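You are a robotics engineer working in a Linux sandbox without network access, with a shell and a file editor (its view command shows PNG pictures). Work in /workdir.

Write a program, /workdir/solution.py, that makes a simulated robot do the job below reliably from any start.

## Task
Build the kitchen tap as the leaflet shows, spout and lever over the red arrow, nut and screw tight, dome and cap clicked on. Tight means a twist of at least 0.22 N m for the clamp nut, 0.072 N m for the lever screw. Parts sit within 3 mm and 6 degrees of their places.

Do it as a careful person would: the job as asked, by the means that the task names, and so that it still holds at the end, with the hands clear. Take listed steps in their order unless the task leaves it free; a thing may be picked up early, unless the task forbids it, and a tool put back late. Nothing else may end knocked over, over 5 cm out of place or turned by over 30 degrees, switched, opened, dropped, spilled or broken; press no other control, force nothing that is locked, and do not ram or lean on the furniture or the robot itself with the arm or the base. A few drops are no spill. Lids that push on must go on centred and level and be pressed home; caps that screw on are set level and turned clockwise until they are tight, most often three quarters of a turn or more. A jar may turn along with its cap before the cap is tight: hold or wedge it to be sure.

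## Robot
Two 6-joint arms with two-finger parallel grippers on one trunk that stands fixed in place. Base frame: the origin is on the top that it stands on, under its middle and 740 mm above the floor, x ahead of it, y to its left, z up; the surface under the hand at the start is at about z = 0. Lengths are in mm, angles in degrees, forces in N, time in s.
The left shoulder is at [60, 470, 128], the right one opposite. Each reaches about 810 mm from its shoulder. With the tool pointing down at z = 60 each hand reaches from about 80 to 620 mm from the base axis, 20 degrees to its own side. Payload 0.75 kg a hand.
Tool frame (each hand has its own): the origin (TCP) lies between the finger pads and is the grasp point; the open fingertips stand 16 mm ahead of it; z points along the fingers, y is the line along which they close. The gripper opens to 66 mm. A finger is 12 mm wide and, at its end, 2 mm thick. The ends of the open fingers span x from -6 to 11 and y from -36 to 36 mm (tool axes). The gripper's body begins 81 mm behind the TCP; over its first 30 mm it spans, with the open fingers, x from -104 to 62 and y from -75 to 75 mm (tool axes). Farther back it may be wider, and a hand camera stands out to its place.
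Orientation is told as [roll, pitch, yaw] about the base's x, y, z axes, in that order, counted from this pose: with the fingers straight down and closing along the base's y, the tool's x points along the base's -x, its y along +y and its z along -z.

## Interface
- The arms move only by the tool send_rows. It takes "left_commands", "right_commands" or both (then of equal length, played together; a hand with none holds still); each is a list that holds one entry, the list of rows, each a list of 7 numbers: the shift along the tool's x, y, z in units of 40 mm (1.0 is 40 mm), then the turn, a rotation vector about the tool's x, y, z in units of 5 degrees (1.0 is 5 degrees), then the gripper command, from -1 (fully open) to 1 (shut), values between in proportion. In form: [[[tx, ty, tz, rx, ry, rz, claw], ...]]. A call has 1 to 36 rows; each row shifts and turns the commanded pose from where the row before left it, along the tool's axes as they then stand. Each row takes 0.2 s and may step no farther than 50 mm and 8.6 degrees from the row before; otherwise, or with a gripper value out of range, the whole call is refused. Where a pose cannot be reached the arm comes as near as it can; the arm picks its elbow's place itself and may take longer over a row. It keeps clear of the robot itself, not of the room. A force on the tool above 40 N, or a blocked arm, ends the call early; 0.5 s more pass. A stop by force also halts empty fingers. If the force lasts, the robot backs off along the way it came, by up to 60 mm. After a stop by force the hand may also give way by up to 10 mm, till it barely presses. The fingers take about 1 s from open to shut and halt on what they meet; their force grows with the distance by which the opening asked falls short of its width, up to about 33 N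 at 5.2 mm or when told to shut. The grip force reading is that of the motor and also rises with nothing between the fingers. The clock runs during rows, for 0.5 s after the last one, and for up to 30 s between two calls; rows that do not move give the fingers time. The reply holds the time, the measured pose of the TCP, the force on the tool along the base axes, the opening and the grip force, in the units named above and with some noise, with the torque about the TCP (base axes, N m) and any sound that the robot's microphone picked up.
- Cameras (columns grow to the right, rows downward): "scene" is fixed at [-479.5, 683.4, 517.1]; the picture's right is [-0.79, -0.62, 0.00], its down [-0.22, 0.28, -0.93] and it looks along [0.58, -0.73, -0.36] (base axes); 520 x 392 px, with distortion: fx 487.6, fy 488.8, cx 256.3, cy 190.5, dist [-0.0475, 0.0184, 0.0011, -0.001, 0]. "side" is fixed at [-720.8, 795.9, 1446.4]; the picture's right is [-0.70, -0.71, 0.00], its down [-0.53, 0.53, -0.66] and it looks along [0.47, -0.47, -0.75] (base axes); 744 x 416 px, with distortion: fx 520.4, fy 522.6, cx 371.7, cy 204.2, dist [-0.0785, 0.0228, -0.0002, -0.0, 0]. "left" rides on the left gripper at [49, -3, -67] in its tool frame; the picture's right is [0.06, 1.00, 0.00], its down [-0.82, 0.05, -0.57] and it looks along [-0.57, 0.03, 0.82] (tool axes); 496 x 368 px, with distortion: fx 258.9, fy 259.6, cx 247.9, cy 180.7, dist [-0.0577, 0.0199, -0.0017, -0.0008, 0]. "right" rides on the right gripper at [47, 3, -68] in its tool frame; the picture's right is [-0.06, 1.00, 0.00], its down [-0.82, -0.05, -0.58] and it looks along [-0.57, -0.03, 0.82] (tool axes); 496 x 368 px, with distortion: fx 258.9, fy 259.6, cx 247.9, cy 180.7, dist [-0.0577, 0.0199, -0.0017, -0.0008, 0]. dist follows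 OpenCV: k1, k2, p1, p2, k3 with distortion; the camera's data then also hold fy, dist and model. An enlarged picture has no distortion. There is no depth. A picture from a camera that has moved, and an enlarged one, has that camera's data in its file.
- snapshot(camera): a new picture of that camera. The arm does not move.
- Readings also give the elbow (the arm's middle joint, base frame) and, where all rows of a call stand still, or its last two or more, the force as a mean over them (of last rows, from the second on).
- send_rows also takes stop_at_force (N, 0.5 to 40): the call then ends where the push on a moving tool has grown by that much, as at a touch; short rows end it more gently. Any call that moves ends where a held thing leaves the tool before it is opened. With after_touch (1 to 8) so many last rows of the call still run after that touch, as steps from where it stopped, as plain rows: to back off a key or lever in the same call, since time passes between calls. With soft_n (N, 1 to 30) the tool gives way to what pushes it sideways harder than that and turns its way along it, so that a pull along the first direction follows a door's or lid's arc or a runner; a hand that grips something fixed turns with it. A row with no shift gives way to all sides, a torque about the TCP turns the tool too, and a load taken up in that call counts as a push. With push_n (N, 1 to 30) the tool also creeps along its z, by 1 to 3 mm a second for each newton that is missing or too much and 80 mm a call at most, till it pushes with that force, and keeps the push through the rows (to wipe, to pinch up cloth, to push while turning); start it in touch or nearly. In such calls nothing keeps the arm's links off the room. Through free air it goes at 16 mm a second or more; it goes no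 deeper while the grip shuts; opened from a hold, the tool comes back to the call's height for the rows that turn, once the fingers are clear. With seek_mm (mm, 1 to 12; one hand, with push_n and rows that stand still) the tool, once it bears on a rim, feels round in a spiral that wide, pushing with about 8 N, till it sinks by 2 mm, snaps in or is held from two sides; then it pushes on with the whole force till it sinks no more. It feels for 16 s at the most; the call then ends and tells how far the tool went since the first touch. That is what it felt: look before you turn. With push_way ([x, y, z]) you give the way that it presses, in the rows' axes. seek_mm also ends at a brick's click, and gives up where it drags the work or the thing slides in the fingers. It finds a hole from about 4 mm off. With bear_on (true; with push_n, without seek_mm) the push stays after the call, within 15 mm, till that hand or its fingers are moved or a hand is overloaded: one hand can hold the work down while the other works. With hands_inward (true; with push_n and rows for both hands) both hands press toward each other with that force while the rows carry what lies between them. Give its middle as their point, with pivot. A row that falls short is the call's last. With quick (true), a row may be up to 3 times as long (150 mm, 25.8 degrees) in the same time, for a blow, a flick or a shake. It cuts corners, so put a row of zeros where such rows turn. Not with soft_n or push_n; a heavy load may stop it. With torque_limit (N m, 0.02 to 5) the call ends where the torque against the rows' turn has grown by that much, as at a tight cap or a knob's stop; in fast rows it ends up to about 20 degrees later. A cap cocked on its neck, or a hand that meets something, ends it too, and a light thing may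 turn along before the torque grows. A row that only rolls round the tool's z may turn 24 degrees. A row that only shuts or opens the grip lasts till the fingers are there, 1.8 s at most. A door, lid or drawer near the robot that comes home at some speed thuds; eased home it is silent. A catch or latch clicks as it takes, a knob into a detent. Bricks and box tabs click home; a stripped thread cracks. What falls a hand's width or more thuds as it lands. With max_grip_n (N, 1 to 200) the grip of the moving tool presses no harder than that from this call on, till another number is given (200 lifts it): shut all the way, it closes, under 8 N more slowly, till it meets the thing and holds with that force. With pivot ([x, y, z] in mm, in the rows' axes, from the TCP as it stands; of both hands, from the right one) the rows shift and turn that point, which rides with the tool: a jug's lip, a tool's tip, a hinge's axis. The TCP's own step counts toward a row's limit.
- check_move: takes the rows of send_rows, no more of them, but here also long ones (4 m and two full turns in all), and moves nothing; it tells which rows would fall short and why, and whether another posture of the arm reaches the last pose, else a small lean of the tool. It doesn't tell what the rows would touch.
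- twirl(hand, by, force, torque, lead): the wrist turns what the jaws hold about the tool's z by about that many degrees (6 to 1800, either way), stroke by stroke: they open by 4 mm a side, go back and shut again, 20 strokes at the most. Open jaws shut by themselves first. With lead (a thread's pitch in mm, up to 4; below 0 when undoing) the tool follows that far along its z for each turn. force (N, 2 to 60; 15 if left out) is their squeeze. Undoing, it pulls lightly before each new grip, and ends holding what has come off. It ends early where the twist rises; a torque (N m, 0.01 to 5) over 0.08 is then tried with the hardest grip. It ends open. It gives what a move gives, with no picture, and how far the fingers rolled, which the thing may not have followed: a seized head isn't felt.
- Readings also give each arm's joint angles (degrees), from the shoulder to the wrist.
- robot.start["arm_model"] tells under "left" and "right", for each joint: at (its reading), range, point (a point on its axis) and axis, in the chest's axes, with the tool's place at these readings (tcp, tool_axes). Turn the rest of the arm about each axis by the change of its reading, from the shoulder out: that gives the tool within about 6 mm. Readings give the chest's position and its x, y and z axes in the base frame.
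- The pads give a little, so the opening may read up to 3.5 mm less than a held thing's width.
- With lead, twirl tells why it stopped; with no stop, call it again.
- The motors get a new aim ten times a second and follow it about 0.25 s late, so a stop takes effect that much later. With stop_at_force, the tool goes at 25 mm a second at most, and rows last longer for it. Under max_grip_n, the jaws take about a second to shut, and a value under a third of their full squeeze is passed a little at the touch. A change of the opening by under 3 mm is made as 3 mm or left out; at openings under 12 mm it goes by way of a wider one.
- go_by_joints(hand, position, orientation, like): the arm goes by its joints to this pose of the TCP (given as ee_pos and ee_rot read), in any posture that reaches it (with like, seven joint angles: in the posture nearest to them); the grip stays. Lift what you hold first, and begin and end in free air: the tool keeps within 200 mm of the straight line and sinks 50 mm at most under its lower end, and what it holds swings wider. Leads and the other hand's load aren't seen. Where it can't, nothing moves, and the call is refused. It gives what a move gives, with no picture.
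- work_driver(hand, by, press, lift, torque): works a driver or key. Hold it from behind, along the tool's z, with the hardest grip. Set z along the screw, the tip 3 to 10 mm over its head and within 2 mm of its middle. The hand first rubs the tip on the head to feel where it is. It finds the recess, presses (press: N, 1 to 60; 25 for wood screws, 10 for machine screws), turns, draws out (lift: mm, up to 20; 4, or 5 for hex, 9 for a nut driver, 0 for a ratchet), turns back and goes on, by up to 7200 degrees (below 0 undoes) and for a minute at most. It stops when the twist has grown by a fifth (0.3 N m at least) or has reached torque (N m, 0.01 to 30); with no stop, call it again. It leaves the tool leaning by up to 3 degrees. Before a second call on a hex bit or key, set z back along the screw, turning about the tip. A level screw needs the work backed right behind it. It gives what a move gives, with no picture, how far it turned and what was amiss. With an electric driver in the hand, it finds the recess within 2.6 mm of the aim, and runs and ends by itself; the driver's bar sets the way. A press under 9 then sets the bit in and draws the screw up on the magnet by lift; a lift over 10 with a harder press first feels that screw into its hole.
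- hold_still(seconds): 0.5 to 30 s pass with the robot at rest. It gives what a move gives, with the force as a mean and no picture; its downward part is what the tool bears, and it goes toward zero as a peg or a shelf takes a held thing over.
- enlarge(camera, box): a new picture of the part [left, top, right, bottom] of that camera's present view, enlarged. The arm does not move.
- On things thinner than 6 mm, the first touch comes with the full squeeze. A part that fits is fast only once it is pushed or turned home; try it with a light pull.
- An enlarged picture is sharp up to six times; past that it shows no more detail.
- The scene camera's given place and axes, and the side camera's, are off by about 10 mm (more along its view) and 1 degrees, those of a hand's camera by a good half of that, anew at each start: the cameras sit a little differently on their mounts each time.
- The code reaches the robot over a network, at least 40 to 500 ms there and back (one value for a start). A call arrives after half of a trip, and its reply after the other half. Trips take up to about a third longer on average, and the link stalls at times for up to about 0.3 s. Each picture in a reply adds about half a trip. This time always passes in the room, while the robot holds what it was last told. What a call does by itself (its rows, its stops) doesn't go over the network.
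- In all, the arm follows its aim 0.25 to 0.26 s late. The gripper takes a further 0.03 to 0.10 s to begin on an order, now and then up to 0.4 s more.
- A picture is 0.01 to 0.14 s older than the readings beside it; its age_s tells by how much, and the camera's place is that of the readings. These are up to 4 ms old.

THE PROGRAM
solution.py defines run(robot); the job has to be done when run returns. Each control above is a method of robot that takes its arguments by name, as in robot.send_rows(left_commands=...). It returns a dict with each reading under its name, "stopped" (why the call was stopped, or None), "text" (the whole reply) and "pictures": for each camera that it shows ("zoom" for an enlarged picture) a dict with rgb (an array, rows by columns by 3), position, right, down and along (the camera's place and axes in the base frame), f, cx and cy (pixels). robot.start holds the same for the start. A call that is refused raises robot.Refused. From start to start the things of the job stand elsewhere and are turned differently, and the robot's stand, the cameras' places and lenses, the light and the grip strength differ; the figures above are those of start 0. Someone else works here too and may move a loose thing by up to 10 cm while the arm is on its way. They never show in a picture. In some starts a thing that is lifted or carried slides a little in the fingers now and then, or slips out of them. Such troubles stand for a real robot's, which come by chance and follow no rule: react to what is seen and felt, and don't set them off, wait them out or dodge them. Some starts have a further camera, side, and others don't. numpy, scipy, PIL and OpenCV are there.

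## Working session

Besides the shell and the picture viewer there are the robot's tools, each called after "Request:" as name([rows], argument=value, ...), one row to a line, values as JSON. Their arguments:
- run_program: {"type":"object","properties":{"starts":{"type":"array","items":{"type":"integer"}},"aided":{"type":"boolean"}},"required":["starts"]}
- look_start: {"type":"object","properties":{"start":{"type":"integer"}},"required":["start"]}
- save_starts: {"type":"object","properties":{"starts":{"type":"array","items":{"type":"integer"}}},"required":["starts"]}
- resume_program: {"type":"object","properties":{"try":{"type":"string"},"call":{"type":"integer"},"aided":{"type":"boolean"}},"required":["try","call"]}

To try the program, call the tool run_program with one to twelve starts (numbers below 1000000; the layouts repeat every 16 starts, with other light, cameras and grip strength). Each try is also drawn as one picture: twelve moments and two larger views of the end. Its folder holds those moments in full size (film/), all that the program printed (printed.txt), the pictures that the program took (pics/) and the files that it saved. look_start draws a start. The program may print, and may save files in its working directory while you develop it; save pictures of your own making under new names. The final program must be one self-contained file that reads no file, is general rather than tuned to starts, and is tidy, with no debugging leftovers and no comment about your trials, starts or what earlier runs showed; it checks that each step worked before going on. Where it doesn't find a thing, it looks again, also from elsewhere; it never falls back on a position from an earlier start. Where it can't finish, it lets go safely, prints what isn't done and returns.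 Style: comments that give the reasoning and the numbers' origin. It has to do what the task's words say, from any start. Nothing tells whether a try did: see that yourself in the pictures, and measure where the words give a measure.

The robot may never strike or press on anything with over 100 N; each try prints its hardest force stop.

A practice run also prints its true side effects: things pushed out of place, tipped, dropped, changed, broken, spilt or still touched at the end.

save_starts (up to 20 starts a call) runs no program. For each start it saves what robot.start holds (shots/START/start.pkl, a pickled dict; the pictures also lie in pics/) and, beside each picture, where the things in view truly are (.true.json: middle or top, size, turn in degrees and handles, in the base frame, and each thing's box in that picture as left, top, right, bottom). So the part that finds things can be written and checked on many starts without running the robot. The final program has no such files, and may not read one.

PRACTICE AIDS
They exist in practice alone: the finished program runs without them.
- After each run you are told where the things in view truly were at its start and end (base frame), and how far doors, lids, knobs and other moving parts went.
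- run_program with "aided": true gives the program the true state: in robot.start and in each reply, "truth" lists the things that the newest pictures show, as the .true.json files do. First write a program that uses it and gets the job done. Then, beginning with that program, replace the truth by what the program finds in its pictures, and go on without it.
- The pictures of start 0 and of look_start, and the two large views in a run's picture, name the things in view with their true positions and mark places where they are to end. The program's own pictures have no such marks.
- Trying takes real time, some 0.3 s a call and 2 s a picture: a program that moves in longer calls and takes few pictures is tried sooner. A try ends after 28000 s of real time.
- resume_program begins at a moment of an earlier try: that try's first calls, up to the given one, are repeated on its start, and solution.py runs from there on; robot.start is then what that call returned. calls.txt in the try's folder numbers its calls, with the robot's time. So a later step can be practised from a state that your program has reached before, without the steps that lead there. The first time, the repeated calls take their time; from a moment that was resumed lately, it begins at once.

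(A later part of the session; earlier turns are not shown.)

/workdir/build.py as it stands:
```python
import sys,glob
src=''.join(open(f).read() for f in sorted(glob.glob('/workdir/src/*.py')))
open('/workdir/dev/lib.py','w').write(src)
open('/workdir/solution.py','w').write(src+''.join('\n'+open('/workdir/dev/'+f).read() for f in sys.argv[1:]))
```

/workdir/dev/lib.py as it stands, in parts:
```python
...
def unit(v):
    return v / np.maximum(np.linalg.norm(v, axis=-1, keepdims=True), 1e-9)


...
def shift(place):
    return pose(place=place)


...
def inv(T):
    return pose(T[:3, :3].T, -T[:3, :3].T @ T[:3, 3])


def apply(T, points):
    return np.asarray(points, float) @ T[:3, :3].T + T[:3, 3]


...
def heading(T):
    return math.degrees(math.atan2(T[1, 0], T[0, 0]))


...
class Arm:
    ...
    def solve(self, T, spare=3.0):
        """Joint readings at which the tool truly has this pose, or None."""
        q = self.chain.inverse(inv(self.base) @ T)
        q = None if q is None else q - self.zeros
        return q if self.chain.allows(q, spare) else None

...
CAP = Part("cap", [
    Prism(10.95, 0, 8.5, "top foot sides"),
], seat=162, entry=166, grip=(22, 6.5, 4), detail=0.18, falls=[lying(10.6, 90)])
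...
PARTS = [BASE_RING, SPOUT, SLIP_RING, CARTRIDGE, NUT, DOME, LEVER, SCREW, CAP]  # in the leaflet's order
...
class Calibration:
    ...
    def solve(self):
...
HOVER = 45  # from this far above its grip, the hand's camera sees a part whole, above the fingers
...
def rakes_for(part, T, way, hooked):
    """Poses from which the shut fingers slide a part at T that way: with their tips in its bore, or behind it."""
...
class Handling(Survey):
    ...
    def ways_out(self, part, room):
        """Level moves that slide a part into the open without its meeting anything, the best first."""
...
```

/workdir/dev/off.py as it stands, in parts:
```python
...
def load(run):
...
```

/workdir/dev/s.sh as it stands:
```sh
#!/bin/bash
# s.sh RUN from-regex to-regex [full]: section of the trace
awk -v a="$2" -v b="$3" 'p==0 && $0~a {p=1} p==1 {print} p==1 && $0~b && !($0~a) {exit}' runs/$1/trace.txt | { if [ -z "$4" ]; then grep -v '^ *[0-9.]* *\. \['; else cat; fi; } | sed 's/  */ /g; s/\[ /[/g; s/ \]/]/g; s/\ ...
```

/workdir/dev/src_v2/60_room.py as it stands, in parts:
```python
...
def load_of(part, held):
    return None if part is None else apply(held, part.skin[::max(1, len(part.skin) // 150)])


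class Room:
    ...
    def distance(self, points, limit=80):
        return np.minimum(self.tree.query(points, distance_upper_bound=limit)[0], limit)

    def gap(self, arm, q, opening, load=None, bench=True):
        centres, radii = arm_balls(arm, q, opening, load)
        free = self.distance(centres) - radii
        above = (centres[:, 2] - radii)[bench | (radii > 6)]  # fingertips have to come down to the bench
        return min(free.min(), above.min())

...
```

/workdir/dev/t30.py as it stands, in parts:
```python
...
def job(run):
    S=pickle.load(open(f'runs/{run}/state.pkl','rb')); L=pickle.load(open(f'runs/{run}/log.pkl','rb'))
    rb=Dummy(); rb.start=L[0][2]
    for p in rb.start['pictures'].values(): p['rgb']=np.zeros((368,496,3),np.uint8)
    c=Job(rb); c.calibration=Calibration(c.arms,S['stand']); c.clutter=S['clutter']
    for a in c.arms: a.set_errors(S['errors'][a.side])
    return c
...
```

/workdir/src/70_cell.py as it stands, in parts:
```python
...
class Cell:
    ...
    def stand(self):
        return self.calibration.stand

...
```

Request:
run_program(starts=[209,210,212,213,214,215], aided=true)

```text
start 209: the program ran to its end; ended at 484 s after 433 calls; force stops 0; side effects: tap base ring is still touched; picture: runs/048_start209/film.png
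truly, at the start (base frame, mm): base ring middle [449.0, 60.0, 5.0], turned -21.0 degrees; tap spout middle [414.0, 252.0, 28.0], turned 42.0 degrees; slip ring middle [265.0, 320.0, 15.0], turned -90.0 degrees; tap cartridge middle [244.0, -265.0, 33.0], turned 59.0 degrees; tap lever middle [430.0, -74.0, 7.0], turned 36.0 degrees; clamp nut middle [355.0, -299.0, 7.0], turned -101.0 degrees; dome cover middle [86.0, -201.0, 12.0], turned 132.0 degrees; lever screw middle [198.0, -181.0, 3.0], turned -96.0 degrees; lever cap middle [319.0, -86.0, 5.0], turned -43.0 degrees; cross screwdriver middle [459.0, -184.0, 106.0], turned 92.0 degrees; leaflet middle [651.0, 108.0, 133.0], turned -91.0 degrees
truly, at the end (base frame, mm): base ring middle [185.0, 64.0, 35.0], turned -97.0 degrees; tap spout middle [414.0, 252.0, 28.0], turned 42.0 degrees; slip ring middle [265.0, 320.0, 15.0], turned -90.0 degrees; tap cartridge middle [244.0, -265.0, 33.0], turned 59.0 degrees; tap lever middle [430.0, -74.0, 7.0], turned 36.0 degrees; clamp nut middle [355.0, -299.0, 7.0], turned -101.0 degrees; dome cover middle [86.0, -201.0, 12.0], turned 132.0 degrees; lever screw middle [198.0, -181.0, 3.0], turned -96.0 degrees; lever cap middle [319.0, -86.0, 5.0], turned -43.0 degrees; cross screwdriver middle [459.0, -184.0, 106.0], turned 92.0 degrees
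base ring held [] []

start 210: the program ran to its end; ended at 495 s after 450 calls; force stops 0; side effects: tap nut is still touched; picture: runs/048_start210/film.png
truly, at the start (base frame, mm): base ring middle [159.0, 105.0, 5.0], turned 6.0 degrees; tap spout middle [444.0, 126.0, 28.0], turned -96.0 degrees; slip ring middle [265.0, 320.0, 15.0], turned -90.0 degrees; tap cartridge middle [409.0, -65.0, 33.0], turned 70.0 degrees; tap lever middle [295.0, -122.0, 7.0], turned 66.0 degrees; clamp nut middle [383.0, -225.0, 7.0], turned 61.0 degrees; dome cover middle [211.0, -181.0, 12.0], turned -175.0 degrees; lever screw middle [300.0, 176.0, 4.0], turned 25.0 degrees; lever cap middle [455.0, -282.0, 5.0], turned 128.0 degrees; cross screwdriver middle [459.0, -185.0, 106.0], turned 92.0 degrees; leaflet middle [625.0, 129.0, 133.0], turned -84.0 degrees
truly, at the end (base frame, mm): base ring middle [159.0, 105.0, 5.0], turned 6.0 degrees; tap spout middle [444.0, 126.0, 28.0], turned -96.0 degrees; slip ring middle [265.0, 320.0, 15.0], turned -90.0 degrees; tap cartridge middle [409.0, -65.0, 33.0], turned 70.0 degrees; tap lever middle [295.0, -122.0, 7.0], turned 66.0 degrees; clamp nut middle [188.0, 19.0, 37.0], turned 74.0 degrees; dome cover middle [211.0, -181.0, 12.0], turned -175.0 degrees; lever screw middle [300.0, 176.0, 4.0], turned 25.0 degrees; lever cap middle [455.0, -282.0, 5.0], turned 128.0 degrees; cross screwdriver middle [459.0, -185.0, 106.0], turned 92.0 degrees; leaflet middle [625.0, 129.0, 133.0], turned -84.0 degrees
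clamp nut held [] []

start 212: the program ran to its end; ended at 371 s after 261 calls; force stops 0; side effects: tap dome is still touched; picture: runs/048_start212/film.png
truly, at the start (base frame, mm): base ring middle [98.0, 230.0, 5.0], turned 92.0 degrees; tap spout middle [349.0, 307.0, 28.0], turned -32.0 degrees; slip ring middle [215.0, 270.0, 15.0], turned -90.0 degrees; tap cartridge middle [193.0, 91.0, 33.0], turned -93.0 degrees; tap lever middle [295.0, -158.0, 9.0], turned 119.0 degrees; clamp nut middle [149.0, -127.0, 7.0], turned -101.0 degrees; dome cover middle [57.0, -249.0, 12.0], turned 126.0 degrees; lever screw middle [235.0, -282.0, 3.0], turned 106.0 degrees; lever cap middle [369.0, -105.0, 5.0], turned 169.0 degrees; cross screwdriver middle [409.0, -235.0, 106.0], turned 92.0 degrees; leaflet middle [611.0, 69.0, 133.0], turned -86.0 degrees
truly, at the end (base frame, mm): base ring middle [98.0, 230.0, 5.0], turned 92.0 degrees; tap spout middle [349.0, 307.0, 28.0], turned -32.0 degrees; slip ring middle [215.0, 270.0, 15.0], turned -90.0 degrees; tap cartridge middle [193.0, 91.0, 33.0], turned -93.0 degrees; tap lever middle [295.0, -158.0, 9.0], turned 119.0 degrees; clamp nut middle [149.0, -127.0, 7.0], turned -101.0 degrees; dome cover middle [146.0, -33.0, 42.0], turned -70.0 degrees; lever screw middle [235.0, -282.0, 3.0], turned 106.0 degrees; lever cap middle [369.0, -105.0, 5.0], turned 169.0 degrees; cross screwdriver middle [409.0, -235.0, 106.0], turned 92.0 degrees
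dome held [] []

start 213: the program ran to its end; ended at 1255 s after 939 calls; force stops 0; side effects: none; picture: runs/048_start213/film.png
truly, at the start (base frame, mm): base ring middle [145.0, 248.0, 5.0], turned -130.0 degrees; tap spout middle [409.0, 275.0, 43.0], turned -77.0 degrees; slip ring middle [265.0, 270.0, 15.0], turned -90.0 degrees; tap cartridge middle [255.0, -250.0, 33.0], turned -59.0 degrees; tap lever middle [383.0, -240.0, 7.0], turned 83.0 degrees; clamp nut middle [446.0, -4.0, 7.0], turned 159.0 degrees; dome cover middle [195.0, -57.0, 12.0], turned 98.0 degrees; lever cap middle [204.0, -339.0, 5.0], turned -2.0 degrees; cross screwdriver middle [459.0, -234.0, 106.0], turned 92.0 degrees; leaflet middle [638.0, 114.0, 133.0], turned -97.0 degrees
truly, at the end (base frame, mm): base ring middle [145.0, 248.0, 5.0], turned -130.0 degrees; tap spout middle [409.0, 275.0, 43.0], turned -77.0 degrees; slip ring middle [265.0, 270.0, 15.0], turned -90.0 degrees; tap cartridge middle [255.0, -250.0, 33.0], turned -59.0 degrees; tap lever middle [383.0, -240.0, 7.0], turned 83.0 degrees; clamp nut middle [446.0, -4.0, 7.0], turned 159.0 degrees; dome cover middle [195.0, -57.0, 12.0], turned 98.0 degrees; lever cap middle [269.0, 15.0, 5.0], turned 125.0 degrees; cross screwdriver middle [459.0, -234.0, 106.0], turned 92.0 degrees; leaflet middle [638.0, 114.0, 133.0], turned -97.0 degrees
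cap NOT held ['the cap lies where neither hand can take it', 'the cap lies where neither hand can take it', 'the cap lies where neither hand can take it'] ['the cap lies where neither hand can take it']

start 214: the program ran to its end; ended at 499 s after 453 calls; force stops 0; side effects: tap slip ring is still touched; picture: runs/048_start214/film.png
truly, at the start (base frame, mm): base ring middle [119.0, 128.0, 5.0], turned -37.0 degrees; tap spout middle [425.0, 263.0, 28.0], turned -81.0 degrees; slip ring middle [270.0, 320.0, 15.0], turned -88.0 degrees; tap cartridge middle [250.0, -169.0, 33.0], turned 174.0 degrees; tap lever middle [90.0, -310.0, 7.0], turned -64.0 degrees; clamp nut middle [416.0, -362.0, 7.0], turned 153.0 degrees; dome cover middle [568.0, -224.0, 12.0], turned -119.0 degrees; lever screw middle [276.0, 205.0, 3.0], turned 160.0 degrees; lever cap middle [330.0, 178.0, 5.0], turned -17.0 degrees; cross screwdriver middle [459.0, -184.0, 106.0], turned 92.0 degrees; leaflet middle [616.0, 127.0, 133.0], turned -96.0 degrees
truly, at the end (base frame, mm): base ring middle [119.0, 128.0, 5.0], turned -37.0 degrees; tap spout middle [425.0, 263.0, 28.0], turned -81.0 degrees; slip ring middle [190.0, 61.0, 33.0], turned -126.0 degrees; tap cartridge middle [250.0, -169.0, 33.0], turned 174.0 degrees; tap lever middle [90.0, -310.0, 7.0], turned -64.0 degrees; clamp nut middle [416.0, -362.0, 7.0], turned 153.0 degrees; dome cover middle [568.0, -224.0, 12.0], turned -119.0 degrees; lever screw middle [276.0, 205.0, 3.0], turned 160.0 degrees; lever cap middle [330.0, 178.0, 5.0], turned -17.0 degrees; cross screwdriver middle [459.0, -184.0, 106.0], turned 92.0 degrees; leaflet middle [616.0, 127.0, 133.0], turned -96.0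 degrees
slip ring held [] []

start 215: the program ran to its end; ended at 496 s after 457 calls; force stops 0; side effects: tap base ring is still touched; picture: runs/048_start215/film.png
truly, at the start (base frame, mm): base ring middle [422.0, 100.0, 5.0], turned 107.0 degrees; tap spout middle [340.0, 263.0, 43.0], turned -90.0 degrees; slip ring middle [215.0, 270.0, 15.0], turned -90.0 degrees; tap cartridge middle [117.0, -25.0, 33.0], turned -177.0 degrees; tap lever middle [497.0, -147.0, 7.0], turned 73.0 degrees; clamp nut middle [276.0, -249.0, 7.0], turned 71.0 degrees; dome cover middle [145.0, -238.0, 12.0], turned -166.0 degrees; lever screw middle [429.0, -336.0, 3.0], turned 94.0 degrees; lever cap middle [399.0, -21.0, 5.0], turned 118.0 degrees; cross screwdriver middle [409.0, -235.0, 106.0], turned 92.0 degrees; leaflet middle [588.0, 155.0, 133.0], turned -86.0 degrees
truly, at the end (base frame, mm): base ring middle [146.0, 74.0, 42.0], turned 105.0 degrees; tap spout middle [340.0, 263.0, 43.0], turned -90.0 degrees; slip ring middle [215.0, 270.0, 15.0], turned -90.0 degrees; tap cartridge middle [117.0, -25.0, 33.0], turned -177.0 degrees; tap lever middle [497.0, -147.0, 7.0], turned 73.0 degrees; clamp nut middle [276.0, -249.0, 7.0], turned 71.0 degrees; dome cover middle [145.0, -238.0, 12.0], turned -166.0 degrees; lever screw middle [429.0, -336.0, 3.0], turned 94.0 degrees; lever cap middle [399.0, -21.0, 5.0], turned 118.0 degrees; cross screwdriver middle [409.0, -235.0, 106.0], turned 92.0 degrees; leaflet middle [588.0, 155.0, 133.0], turned -86.0 degrees
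base ring held ['the base ring is not in the fingers'] []
```

```bash
cd /workdir && for s in 209 210 212 214 215; do echo "#### $s"; bash dev/s.sh 048_start$s '=== PLANTED' 'cpu' | grep -E "PLANTED|rake_out|slide|peer_under|take\(|!!|>>|set_down\(|BEST|sink" | cut -c1-150 | tail -32; done
```

```text
#### 209
 281.4 === PLANTED base ring #205 [331.4 60.9 0]
 421.4 peer_under(base ring,[0 55 0]) #393
 433.0 BEST v258 base ring Fit([281.3 63.5 -0.1] h-2.8 l0.2 s0.85 n100) mark [281.3 63.4 9.9] true ([280, 62, 5], 84, 0, [0, 10]) [('base', 
 433.0 rake_out(base ring) #398
 451.6 sink 4.0 n 11 miss [-0.4 -0.3 -0.8] [-0.2 0.1 0.1] F [-1 5 8]
 451.6 slide([-100 0 0]) #412
 471.1 BEST v264 base ring Fit([188.2 61.4 -0.1] h1.8 l0.1 s0.97 n148) mark [188.2 61.4 9.9] true ([187, 60, 5], 83, 0, [0, 10]) [('base', 0
 471.1 take(left,base ring,[2.6 -2.6 18.3] h135.0 l180) #423
 474.9 BEST v265 base ring Fit([188.1 61.3 -0.4] h-1.7 l0.1 s0.99 n150) mark [188.2 61.2 9.6] true ([187, 60, 5], 83, 0, [0, 10]) [('base', 
 481.2 sink 2.6 n 3 miss [0.2 1 0.2] [-0 -0 0.2] F [0 -2 3]
#### 210
 302.1 === PLANTED clamp nut #219 [330 62 0]
 434.1 peer_under(clamp nut,[0 55 0]) #407
 444.4 BEST v262 clamp nut Fit([272.7 63.8 -0.2] h-1.8 l0.3 s0.92 n109) mark [272.7 63.8 13.8] true ([273, 61, 7], -107, 0, [0, 14]) [('clam
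 444.4 rake_out(clamp nut) #412
 465.1 sink 10.8 n 8 miss [-0.6 0.8 -0.8] [0 0 -0.1] F [-1 -0 7]
 465.1 slide([-86.6 -50 0]) #425
 479.9 BEST v268 clamp nut Fit([190.2 17.3 0.8] h-0.5 l0.0 s1.00 n96) mark [190.2 17.3 14.8] true ([190, 15, 7], -106, 0, [0, 14]) [('clam',
 479.9 take(left,clamp nut,[-0.5 0.9 18.8] h-60.0 l180) #436
 482.9 BEST v269 clamp nut Fit([190.3 16.8 -0] h-0.8 l0.9 s0.89 n108) mark [190.3 16.6 14] true ([190, 15, 7], -106, 0, [0, 14]) [('clam', 0
 492.1 sink 3.4 n 4 miss [0.1 1.3 0.3] [0.2 0.1 -0.1] F [1 -2 2]
#### 212
 295.5 === PLANTED dome #211 [274.9 7.4 0]
 301.5 BEST v117 dome Fit([217.1 9.4 2.8] h2.2 l0.1 s0.62 n81) mark [217.1 9.3 20.7] true ([223, 12, 12], 108, 0, [0, 25]) [('dome', 0.62), 
 301.5 rake_out(dome) #219
 320.6 sink 22.8 n 8 miss [-0.3 0.6 -0.4] [0.2 0.2 -0] F [0 -3 2]
 320.6 slide([-86.6 -50 0]) #231
 346.8 BEST v123 dome Fit([142.4 -35 -0.1] h0.0 l0.3 s0.95 n137) mark [142.4 -35.1 17.8] true ([148, -35, 12], 110, 0, [0, 25]) [('dome', 0.
 346.8 take(left,dome,[3.2 -1.9 23.8] h150.0 l180) #245
 357.9 BEST v124 dome Fit([142.7 -36.5 1.9] h-14.8 l0.3 s0.88 n127) mark [142.6 -36.5 19.8] true ([148, -35, 12], 110, 0, [0, 25]) [('dome',
 367.7 sink 10.4 n 4 miss [0 1.6 0.6] [0.1 0.1 0.1] F [0 -3 2]
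#### 214
 289.4 === PLANTED slip ring #218 [323.4 59.6 0]
 428.5 BEST v261 base ring Fit([381.9 408 -2.1] h0.0 l0.0 s0.14 n22) mark [381.9 408 7.9] true ([119, 128, 5], 143, 0, [0, 10]) [('cap', 0.1
 433.2 BEST v262 slip ring Fit([386.6 401.1 8.1] h0.7 l0.1 s0.21 n25) mark [386.6 401.1 13.1] true ([286, 78, 3], 59, 0, [0, 5]) [('cap', 0.
 433.2 peer_under(slip ring,[0 55 0]) #411
 446.2 BEST v264 slip ring Fit([279.3 77.1 -0.4] h-0.0 l0.2 s0.68 n70) mark [279.3 77.1 4.6] true ([286, 78, 3], 59, 0, [0, 5]) [('slip', 0.
 446.2 rake_out(slip ring) #417
 471.0 sink 1.6 n 10 miss [-0.9 1.1 -1.2] [0.5 0.4 0.1] F [-1 2 9]
 471.0 slide([-96.6 -25.9 0]) #432
 486.6 BEST v270 slip ring Fit([184.2 55.2 -0.1] h-2.0 l0.0 s0.98 n98) mark [184.2 55.2 4.9] true ([191, 55, 3], 54, 0, [0, 5]) [('slip', 0.
 486.6 take(left,slip ring,[-2.6 2.6 16.8] h-45.0 l180) #443
 489.4 BEST v271 slip ring Fit([184.5 55 -0.5] h-2.8 l0.5 s0.94 n110) mark [184.5 55 4.5] true ([191, 55, 3], 54, 0, [0, 5]) [('slip', 0.94)
 495.7 sink 1.0 n 2 miss [-0 0.1 0] [0.1 -0.1 -0] F [-1 -2 1]
#### 215
 274.6 === PLANTED base ring #203 [280 14.1 0]
 395.5 peer_under(base ring,[0 55 0]) #391
 407.1 peer_under(base ring,[-0 -55 -0]) #395
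 415.0 BEST v259 base ring Fit([344.2 34.5 -0.1] h1.4 l0.3 s0.91 n136) mark [344.2 34.4 9.9] true ([344, 29, 5], -179, 0, [0, 10]) [('base',
 415.0 take(left,base ring,[1.2 -0 18.8] h-0.0 l156) #398
 419.5 BEST v260 base ring Fit([344.8 34.5 -0.4] h-3.1 l0.4 s0.97 n140) mark [344.8 34.4 9.6] true ([344, 29, 5], -179, 0, [0, 10]) [('base'
 427.3 sink 3.0 n 3 miss [0.1 0.4 -0.1] [0.1 -0.1 0.2] F [2 -2 1]
 428.7 slide([70.7 70.7 0]) #408
 438.9 set_down(left,[150 70 0] h105.0 l0) #412
 456.2 sink -1.0 n 4 miss [0.6 -0 -0.1] [-0.1 0.1 0.2] F [0 -0 2]
 460.0 take(left,base ring,[-3.2 1.8 18.3] h-30.0 l180) #425
 461.9 BEST v263 base ring Fit([148.6 70.4 -0.2] h102.6 l0.1 s0.97 n148) mark [148.6 70.3 9.8] true ([149, 67, 5], -76, 0, [0, 10]) [('base'
 468.9 sink 2.8 n 3 miss [0.4 0 0.1] [0.2 -0.1 -0] F [0 -1 2]
 473.4 >> send_rows stopped in row 4 (left hand): the held thing left the tool; 
 473.4 !! take the base ring is not in the fingers
 483.7 BEST v269 base ring Fit([146 75 -0.1] h1.7 l0.0 s1.00 n152) mark [146 75 9.9] true ([146, 72, 5], -76, 0, [0, 10]) [('base', 1), ('sl
 483.7 take(left,base ring,[-3.6 1 18.3] h-15.0 l180) #447
 486.3 BEST v270 base ring Fit([146.2 75.2 -0.4] h-0.4 l0.2 s1.00 n152) mark [146.2 75.2 9.6] true ([146, 72, 5], -76, 0, [0, 10]) [('base',
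 492.7 sink 2.6 n 3 miss [0.3 0.6 -0.1] [-0.1 -0.2 -0.1] F [0 -1 3]
```

```bash
cd /workdir && bash dev/s.sh 048_start213 '=== PLANTED' 'cpu' | grep -E "PLANTED|rake_out|slide|peer_under|take\(|!!|>>|set_down\(|BEST.* cap|sink" | cut -c1-150 | tail -30; cat dev/t30.py
```

```text
 669.3 BEST v290 cap Fit([302.2 79.5 63.6] h90.3 l87.0 s0.71 n41) mark [302.1 88 64] true ([269, 15, 5], -55, 0, [0, 11]) [('cap', 0.71), ('
 672.0 BEST v291 cap Fit([273.1 74.3 60.4] h-4.3 l90.0 s0.41 n24) mark [281.6 73.7 60.4] true ([269, 15, 5], -55, 0, [0, 11]) [('cap', 0.41)
 677.4 BEST v292 cap Fit([382.8 56.3 63.7] h0.6 l96.4 s0.60 n35) mark [374.4 56.2 62.7] true ([269, 15, 5], -55, 0, [0, 11]) [('cap', 0.6), 
 682.2 BEST v293 cap Fit([336.1 37.4 63.8] h76.8 l87.6 s0.40 n23) mark [338 45.7 64.2] true ([269, 15, 5], -55, 0, [0, 11]) [('cap', 0.4), (
 723.5 BEST v316 cap Fit([485.6 -247.5 7.6] h-179.4 l91.1 s0.57 n33) mark [494.1 -247.5 7.5] true ([269, 15, 5], -55, 0, [0, 11]) [('cap', 0
 728.3 BEST v317 cap Fit([481.2 -256 7.4] h-145.9 l90.0 s0.55 n32) mark [488.2 -251.2 7.4] true ([269, 15, 5], -55, 0, [0, 11]) [('cap', 0.5
 736.7 BEST v318 cap Fit([367.9 -158.8 7.2] h90.6 l88.6 s0.66 n38) mark [367.8 -150.3 7.4] true ([269, 15, 5], -55, 0, [0, 11]) [('cap', 0.6
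 743.9 BEST v319 cap Fit([367.9 -155.6 7.4] h-89.3 l89.0 s0.64 n37) mark [368 -164.1 7.5] true ([269, 15, 5], -55, 0, [0, 11]) [('cap', 0.64
 903.1 BEST v444 cap Fit([484.5 -222.2 7.7] h179.1 l93.6 s0.37 n22) mark [493 -222.3 7.2] true ([269, 15, 5], -55, 0, [0, 11]) [('cap', 0.37
 916.8 peer_under(cap,[0 55 0]) #690
 930.4 BEST v447 cap Fit([268.7 18 -0.6] h0.4 l0.4 s0.88 n50) mark [268.7 18 7.9] true ([269, 15, 5], -55, 0, [0, 11]) [('cap', 0.88), ('lev
 930.4 rake_out(cap) #695
 930.4 !! rake_out the cap lies where neither hand can take it
 930.4 !! bring the cap lies where neither hand can take it
 955.6 BEST v454 cap Fit([334.1 1.1 56.8] h39.0 l91.3 s0.39 n22) mark [327.5 -4.3 56.6] true ([269, 15, 5], -55, 0, [0, 11]) [('cap', 0.39),
 960.6 BEST v455 cap Fit([336.3 -36.3 63.5] h0.4 l93.3 s0.36 n21) mark [327.8 -36.4 63] true ([269, 15, 5], -55, 0, [0, 11]) [('cap', 0.36),
 965.3 BEST v456 cap Fit([308.8 -48.2 58] h1.1 l83.3 s0.36 n21) mark [317.2 -48.1 58.9] true ([269, 15, 5], -55, 0, [0, 11]) [('cap', 0.36),
 976.4 BEST v457 cap Fit([266.9 63.8 57.7] h-179.6 l95.2 s0.55 n32) mark [275.4 63.8 56.9] true ([269, 15, 5], -55, 0, [0, 11]) [('cap', 0.5
 980.9 BEST v458 cap Fit([272.9 75.9 57.6] h-4.4 l88.3 s0.41 n24) mark [281.4 75.3 57.8] true ([269, 15, 5], -55, 0, [0, 11]) [('cap', 0.41)
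 986.3 BEST v459 cap Fit([383.4 56.8 57.9] h0.4 l96.4 s0.60 n35) mark [375 56.8 57] true ([269, 15, 5], -55, 0, [0, 11]) [('cap', 0.6), ('sp
1025.8 BEST v483 cap Fit([476 -254.1 7.5] h-179.5 l92.3 s0.66 n39) mark [484.5 -254.1 7.2] true ([269, 15, 5], -55, 0, [0, 11]) [('cap', 0.6
1036.8 BEST v484 cap Fit([488.3 -249.9 7.8] h-179.5 l97.3 s0.56 n33) mark [496.8 -249.8 6.7] true ([269, 15, 5], -55, 0, [0, 11]) [('cap', 0
1045.0 BEST v485 cap Fit([367.9 -158.7 13.6] h90.5 l88.3 s0.66 n38) mark [367.9 -150.2 13.8] true ([269, 15, 5], -55, 0, [0, 11]) [('cap', 0
1049.5 BEST v486 cap Fit([365.3 -162.6 10.6] h0.4 l90.0 s0.41 n24) mark [356.8 -162.7 10.6] true ([269, 15, 5], -55, 0, [0, 11]) [('cap', 0.
1060.0 BEST v487 cap Fit([483 -265.6 7.7] h90.3 l94.2 s0.36 n21) mark [483.1 -274 7] true ([269, 15, 5], -55, 0, [0, 11]) [('cap', 0.36), ('
1241.5 peer_under(cap,[0 55 0]) #935
1254.6 BEST v616 cap Fit([268.5 17.8 -0.6] h-0.0 l0.4 s0.89 n51) mark [268.4 17.8 7.9] true ([269, 15, 5], -55, 0, [0, 11]) [('cap', 0.89), 
1254.6 rake_out(cap) #940
1254.6 !! rake_out the cap lies where neither hand can take it
1254.6 !! bring the cap lies where neither hand can take it
"""offline: for parts near/under the slab, is there a grip or a drag?"""
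import sys,pickle,time; sys.path.insert(0,'/workdir/dev')
from lib import *
class Dummy: pass
class Planned(Exception): pass
def job(run):
    S=pickle.load(open(f'runs/{run}/state.pkl','rb')); L=pickle.load(open(f'runs/{run}/log.pkl','rb'))
    rb=Dummy(); rb.start=L[0][2]
    for p in rb.start['pictures'].values(): p['rgb']=np.zeros((368,496,3),np.uint8)
    c=Job(rb); c.calibration=Calibration(c.arms,S['stand']); c.clutter=S['clutter']
    for a in c.arms: a.set_errors(S['errors'][a.side])
    return c
if __name__=='__main__':
  for run in sys.argv[1:]:
    c=job(run); print(run,c.stand[:3,3].round())
    def hover(arm,T,rise): raise Planned(f'{arm.side[0]}{lean(T@DOWN):.0f}')
    c.hover=hover
    for part in (BASE_RING,SLIP_RING,NUT,DOME,CAP,SCREW):
        for name,out,half in (('near',Y,55),('far',-Y,55),('arrow',X,75.5),('back',-X,74.5)):
            res=[]
            for off in ((25,15,8,0,-8,-14,-20) if half==55 else (part.span/2+2,)):
                c.places={p:c.home(p) for p in before(part)}; T=c.places[part]=c.stand@shift(out*(half+off))@part.rests[0]
                room=c.room(part); t=time.time()
                if any(c.grips(a,part,T,room,False) for a in c.arms): res.append(f'{off}:grip'); continue
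                try: c.rake_out(part)
                except Planned as e: res.append(f'{off}:{e}')
                except Trouble: res.append(f'{off}:NO({time.time()-t:.0f}s)')
            print(' ',part.name,name,*res)
```

```bash
cd /workdir && export OMP_NUM_THREADS=1 && cat > dev/t32.py <<'E'
import sys; sys.path.insert(0,'/workdir/dev')
from t30 import *
run='048_start213'; c=job(run); S=pickle.load(open(f'runs/{run}/state.pkl','rb'))
print(c.stand[:3,3], heading(c.stand))
by={p.name:p for p in PARTS}
c.places={by[n]:T for n,T in S['snaps'][694]['places'].items()}
T=c.places[CAP]=shift([268.7,18,-0.6])
print({p.name:T[:3,3].round() for p,T in c.places.items()})
room=c.room(CAP); print('local',apply(inv(c.stand),T[:3,3]))
w=c.ways_out(CAP,room); print(len(w),np.round(w[:10]))
body=load_of(CAP,T); print(room.distance(body,30).min())
near=c.clutter[np.linalg.norm(c.clutter[:,:2]-T[:2,3],axis=1)<120]; print(len(near), near.min(0) if len(near) else '', near.max(0) if len(near) else '')
for move in w:
    best=None
    for R in rakes_for(CAP,T,unit(move),False):
        for arm in c.arms:
            path=[arm.solve(shift(s)@R,5) for s in (Z,Z*20,Z*HOVER,move/2,move,move+Z*HOVER)]
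            if all(q is not None and abs(q[3])<80 for q in path):
                g=[room.gap(arm,q,0,bench=False) for q in path]
                if best is None or min(g)>min(best): best=g
    print(move.round(), None if best is None else np.round(best,1))
E
python3 dev/t32.py | head -60; cat src/60_room.py src/70_cell.py
```

```text
[329.87881341  13.44609574   0.        ] 90.41801700464922
{'slip ring': array([263., 273.,  12.]), 'base ring': array([143., 250.,   0.]), 'spout': array([426., 199.,  -1.]), 'clamp nut': array([446.,   1.,   1.]), 'dome': array([195., -53.,  -0.]), 'lever': array([ 389., -201.,    2.]), 'cartridge': array([ 256., -245.,   -3.]), 'screw': array([ 241., -165.,    4.]), 'cap': array([269.,  18.,  -1.])}
local [ 5.00012584 61.14396124 -0.6       ]
27 [[-40.   0.   0.]
 [-39. -10.   0.]
 [-39.  10.   0.]
 [-61.  35.   0.]
 [-68.  18.   0.]
 [-70.   0.   0.]
 [-35.  20.   0.]
 [-49.  49.   0.]
 [-71.  71.   0.]
 [-87.  50.   0.]]
19.873994825746855
0  
[-40.   0.   0.] [-9.5 -7.3 -6.8 -9.6  0.  12.6]
[-39. -10.   0.] [-9.6 -5.3  0.3 -9.5  5.  23.4]
[-39.  10.   0.] [-9.6 -5.4  0.1 -9.6  5.3 23.4]
[-61.  35.   0.] [-9.1 -4.9 -0.1  1.6 16.2 38. ]
[-68.  18.   0.] [-9.1 -5.1 -1.8  0.8 16.3 37.2]
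[-70.   0.   0.] [-9.  -6.7 -6.6 -5.  10.2 30.9]
[-35.  20.   0.] [-9.1 -4.9 -0.1 -7.7  5.7 21.1]
[-49.  49.   0.] [-8.9 -5.   0.4 10.  11.9 38. ]
[-71.  71.   0.] [-8.9 -5.   0.4 11.9  3.1 14.3]
[-87.  50.   0.] [-9.1 -4.9 -0.1 13.9 16.2 38. ]
[-97.  26.   0.] [-9.1 -5.1 -1.8 14.4 16.3 38. ]
[-100.    0.    0.] [-9.  -6.7 -6.6  9.5  9.9 38. ]
[-35. -20.   0.] [-8.5 -5.2 -0.  -7.7  5.6 21.2]
[-28. -28.   0.] [-9.  -5.3  0.  -5.4  6.7 17.8]
[-50.  87.   0.] [-5.8 -3.   0.3 12.7 12.7 38. ]
[-28.  28.   0.] [-8.9 -5.   0.4 -0.3 11.9 18.3]
[-20. -35.   0.] [-6.  -3.8  0.3  3.9 11.9 14. ]
[-68. -18.   0.] [-9.6 -5.3  0.3  0.5 16.2 38. ]
[-35.  61.   0.] [-5.3 -3.3  0.3 11.4  4.6 16.1]
[-10. -39.   0.] [-0.3 -1.2  1.8  5.  10.2  8.8]
[-20.  35.   0.] [-5.3 -3.3  0.3  4.  11.9 13.6]
[-26.  97.   0.] [ 1.3 -0.7  1.8  9.4 10.6 22.2]
[-97. -26.   0.] [-9.6 -5.3  0.3 14.2 16.2 33.5]
[-18. -68.   0.] [-0.3 -1.2  1.8  8.9  0.2 16.4]
[-26. -97.   0.] [-2.  -2.   1.6 10.  -3.  23.8]
[-10.  39.   0.] [ 1.3 -0.7  1.8  6.3 10.9  8.7]
[-18.  68.   0.] [ 1.3 -0.7  1.8  9.8  9.7 15.7]


# ---------------------------------------------------------------- keeping clear of things

@functools.lru_cache(None)
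def hand_balls(opening):
    """The hand as balls (x, y, z, radius); those far from the tips are padded, since they stray more."""
    balls = [(55, 0, -75, 18), (35, 0, -80, 14), (-50, 0, -125, 22), (-100, 12, -127, 36), (-100, -12, -127, 36)]
    balls += [(0, y, -97, 24) for y in range(-60, 61, 20)] + [(0, 0, z, 42) for z in (-125, -160, -200)]
    for back in (1, 4, 8, 13, 19, 27, 37, 49, 62, 76):
        (far, inner, z), _, (near, outer, _), _ = finger_section(opening, back)
        near, half = near + 0.13 * back, (outer - inner) / 2
        for x in np.linspace(far + half, near - half, 4):
            balls += [(x, side * (inner + half), z, half + 0.07 * back) for side in (1, -1)]
    return np.array(balls, float)


def arm_balls(arm, q, opening, load=None):
    """Centres and radii of balls round the forearm, the hand and the points that it carries."""
    links = arm.chain.links(q + arm.zeros)
    elbow, wrist = (apply(arm.base @ links[k], arm.chain.points[k]) for k in (2, 4))
    balls = hand_balls(round(opening))
    if load is not None:
        balls = np.vstack([balls, np.c_[load, np.ones(len(load))]])
    centres = apply(arm.base @ links[-1] @ arm.chain.tool, balls[:, :3])
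    return np.vstack([centres, np.linspace(elbow, wrist, 10)]), np.r_[balls[:, 3], np.full(10, 38)]


def load_of(part, held):
    return None if part is None else apply(held, part.skin[::max(1, len(part.skin) // 150)])


class Room:
    """Everything that an arm must not touch, as a cloud of points over the bench."""

    def __init__(self, cloud):
        self.tree = cKDTree(cloud)

    def distance(self, points, limit=80):
        return np.minimum(self.tree.query(points, distance_upper_bound=limit)[0], limit)

    def gap(self, arm, q, opening, load=None, bench=True):
        centres, radii = arm_balls(arm, q, opening, load)
        free = self.distance(centres) - radii
        above = (centres[:, 2] - radii)[bench | (radii > 6)]  # fingertips have to come down to the bench
        return min(free.min(), above.min())

    def gap_along(self, arm, path, load):
        gaps = []
        for a, b in zip(path, path[1:]):
            count = 2 + int(np.abs(b - a) @ [10, 10, 8, 4, 4, 2] / 25)  # mm that the hand moves per degree
            gaps += [self.gap(arm, q, arm.width, load) for q in np.linspace(a, b, count)]
        return min(gaps)

    def route(self, arm, end):
        """Up, across and down, at the lowest height that leaves room for the arm's 20 mm of play."""
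        load, routes = load_of(arm.part, arm.held), []
        for height in (0, 110, 160, 210, 250, 290, 330, 380):
            up, down = raised(arm, arm.q, height), raised(arm, end, height)[::-1]
            gap = min(self.gap_along(arm, [up[-1], down[0]], load),
                      self.gap_along(arm, [arm.q] + up, load) + 22, self.gap_along(arm, down + [end], load) + 22)
            routes.append((gap - height / 100, up[1:] + down))
            if gap > 22:
                return routes[-1][1]
        gap, path = max(routes, key=lambda route: route[0])
        if gap < 4:
            raise Trouble(f"the {arm.side} arm has no clear way")
        return path


def raised(arm, q, height, step=40):
    """Joint angles from q up to a height: straight up while that is in reach, then by the shoulder."""
    path = [q]
    while len(path) < 12 and (T := arm.tool_at(path[-1]))[2, 3] < height - 5:
        rise = min(step, height - T[2, 3])
        q = arm.solve(shift(Z * rise) @ T)
        path.append(path[-1] - SHOULDER * rise / 9 if q is None else q)
    return path


def effort(a, b):
    """Roughly the seconds between two postures."""
    return (np.abs(a - b) * [1.6, 1.6, 1.3, 1, 1, 1]).max() / 36


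def attitude(yaw, pitch=0.0):
    """Fingers down, turned by yaw; a positive pitch swings them towards the camera's side."""
    return turn(Z * yaw) @ DOWN @ turn(Y * pitch)


def viewpoints(arm, target, distance, pitch):
    """Postures that have the target in the upper half of the picture, where the fingers never are."""
    sight = apply(arm.mount, distance * unit(np.array([0, -0.2, 1])))
    for yaw in range(0, 360, 15):
        q = arm.solve(shift(target) @ attitude(yaw, pitch) @ shift(-sight), spare=6)
        if q is not None and q[2] > 30 and abs(q[3]) < 80:
            yield q


PLUMB = 24  # the pitch at which such a viewpoint is straight above its target


# ---------------------------------------------------------------- the two arms on their bench

# Spots from above which the hand cameras, between them, see all of the bench that is in reach.
LOOKOUTS = np.array([(x, side * y) for side in (1, -1)
                     for x, y in ((400, 110), (190, 90), (130, 260), (390, 320), (540, 230))])


def grid(xs, ys, zs):
    return np.stack(np.meshgrid(xs, ys, zs, indexing="ij"), -1).reshape(-1, 3).astype(float)


def robot_cloud(arms):
    """The post in the middle, which leans backwards, and the arms' feet."""
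    pieces = [Prism(52, 0, 50, ""), Prism(40, 50, 120, ""), Prism(22, 0, 500, "", frame=shift(Z * 100) @ turn(Y * -15))]
    for arm in arms:
        foot = shift(arm.chain.shoulder * [1, 1, 0])
        pieces += [Prism(radius, 0, height, "", frame=foot) for radius, height in ((108, 8), (68, 85), (55, 170))]
    return np.vstack([piece.skin()[::2] for piece in pieces])


class Cell:
    """What is known of the bench, and how the arms get about on it."""

    def __init__(self, robot):
        self.robot = robot
        self.arms = [Arm(robot, "left"), Arm(robot, "right")]
        self.body = robot_cloud(self.arms)
        # Until the bench has been seen, the hands stay as high as they start, and higher over its far end.
        ys = np.arange(-600, 600, 20)
        self.clutter = np.vstack([grid(np.arange(0, 520, 20), ys, 215), grid(np.arange(520, 800, 20), ys, 270)])
        self.calibration = self.busy = None
        self.places, self.last_seen = {}, {}  # the pose of each part found; where a missing one was
        self.overviews, self.details = [], []

    @property
    def stand(self):
        return self.calibration.stand

    def nearest(self, place):
        return sorted(self.arms, key=lambda arm: np.linalg.norm(arm.chain.shoulder - place))

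    def other(self, arm):
        return self.arms[arm is self.arms[0]]

    def home(self, part):
        return self.stand @ shift(Z * part.seat)

    def room(self, but=None, built=(), at_tap=False, clutter=True):
        """What is in the way, but for one part; with some parts as if built on, or without the tap's column."""
        places = self.places | {part: self.home(part) for part in built}
        skins = [apply(T @ turn(Z * yaw), part.skin) for part, T in places.items() if part is not but
                 for yaw in ((0, -3, 3) if part is SPOUT else (0,))]  # the spout swivels as the work goes on
        cloud = np.vstack([self.body] + [self.clutter] * clutter + skins)
        if self.calibration:  # the slab is sunk a little, so that fingertips can come down on it
            slab = SLAB.skin()[~GAP.holds(SLAB.skin())]
            cloud = np.vstack([cloud, apply(self.stand, np.vstack([slab - 3 * Z, BODY.skin()]))])
        if at_tap:
            cloud = cloud[np.linalg.norm(cloud[:, :2] - self.stand[:2, 3], axis=1) > np.where(cloud[:, 2] > 52, 31, 60)]
        return Room(cloud)

    def drive(self, arm, q):
        if arm is not self.busy:  # a stop of one arm also resets the other one's command
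            self.busy = arm
            arm.resync()
        arm.follow(self.room().route(arm, q))

    def park(self, arm):
        """Fold an arm up in front of its own shoulder, out of the other one's way."""
        parked = np.array([8.0, -22, 0, 0, 0, 0]) + [0, 0, 95, 0, 100, 0]
        if np.abs(arm.q - parked)[:3].max() > 8:
            self.drive(arm, parked)

    def travel(self, arm, q):
        if arm.tool_at(q)[1, 3] * np.sign(arm.chain.shoulder[1]) < 380:
            self.park(self.other(arm))
        self.drive(arm, q)

    def clear_viewpoints(self, arm, target, distances, pitches):
        """Viewpoints with room for the arm, in the order of these pitches and distances, then by nearness."""
        room, load = self.room(), load_of(arm.part, arm.held)
        for pitch, distance in itertools.product(pitches, distances):
            for q in sorted(viewpoints(arm, target, distance, pitch), key=lambda q: effort(q, arm.q)):
                if room.gap(arm, q, FULL_OPENING, load) > 25:
                    yield q

    def face(self, target, distances, pitches, side=None):
        """Take an arm to where it sees the target, from any side or about this one. Returns that arm, or None."""
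        for arm in self.nearest(target):
            for q in self.clear_viewpoints(arm, target, distances, pitches):
                if side is None or unit(((arm.tool_at(q) @ arm.mount)[:3, 3] - target) * [1, 1, 0]) @ side > 0.85:
                    arm.opening = FULL_OPENING
                    self.travel(arm, q)
                    return arm
        return None

    def tour(self, arm, target, distances, pitches, count):
        """Whole pictures of a target, from postures as unlike each other as can be."""
        options = np.array(list(self.clear_viewpoints(arm, target, distances, pitches)))
        chosen = [arm.q]
        for _ in range(min(count, len(options))):
            apart = np.linalg.norm((options[:, None] - chosen) * [3, 2, 1.5, 1, 1.5, 0.6], axis=2).min(1)
            chosen.append(options[apart.argmax()])
        for q in sorted(chosen[1:], key=lambda q: q[5] * -np.sign(arm.q[5])):
            self.travel(arm, q)
            yield arm.picture((0, 0), (1, 1))

    def scan(self, spots):
        """From high over each spot, keep one whole picture, and return four enlarged enough to show a screw."""
        details = []
        for spot in spots:
            if arm := self.face(np.r_[spot, 0], (365, 400), PLUMB + np.array([0, -8, 8, -18, 18])):
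                self.overviews.append(arm.picture((0, 0), (1, 1)))
                corners = itertools.product((0.07, 0.47), (0, 0.4))
                details += [arm.picture(corner, np.add(corner, 0.46)) for corner in corners]
        return details

    def views_of_red(self):
        """Further pictures of each red patch so far, from several sides."""
        for middle in [middle for view in self.overviews for middle in red_patches(view)]:
            yield from self.tour(self.nearest(middle)[0], middle, (330,), (PLUMB, 8), 3)

    def find_stand(self):
        for view in itertools.chain(self.overviews, self.views_of_red()):
            found = spot_stand(view)
            if found is not None:
                self.calibration = Calibration(self.arms, pose(rot(Z * heading(found)), found[:3, 3] * [1, 1, 0]))
                self.calibration.add_stand(view, 30)
                return
        raise Trouble("the stand with the tap body is nowhere in sight")

    def calibrate(self, arm, distances, pitches, count):
        good = 0
        for overview in self.tour(arm, apply(self.stand, Z * 80), distances, pitches, count):
            self.overviews.append(overview)
            view = arm.look(apply(self.stand, np.vstack([SLAB.hull[4:], BODY.hull])), 25 if good < 2 else 8)
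            good += self.calibration.add_stand(view, 70 if good < 3 else 20)

    def get_bearings(self):
        self.details = self.scan(LOOKOUTS)
        self.find_stand()
        for arm in self.arms[::-1]:
            any(self.calibration.add_fingers(view, 36) for view in self.overviews if view.arm is arm)
            for _ in range(4):
                if self.calibration.add_fingers(arm.look(apply(arm.tool, finger_outline(arm.width).points), 4), 8):
                    break
                self.calibrate(arm, (300, 360), (-10, 10, 30), 1)
            self.calibrate(arm, (280, 340, 400), (-15, 0, 15, 30), 6)
```

```bash
cd /workdir && python3 build.py dbg.py aid.py tr.py x5.py
```

```text
(no output)
```

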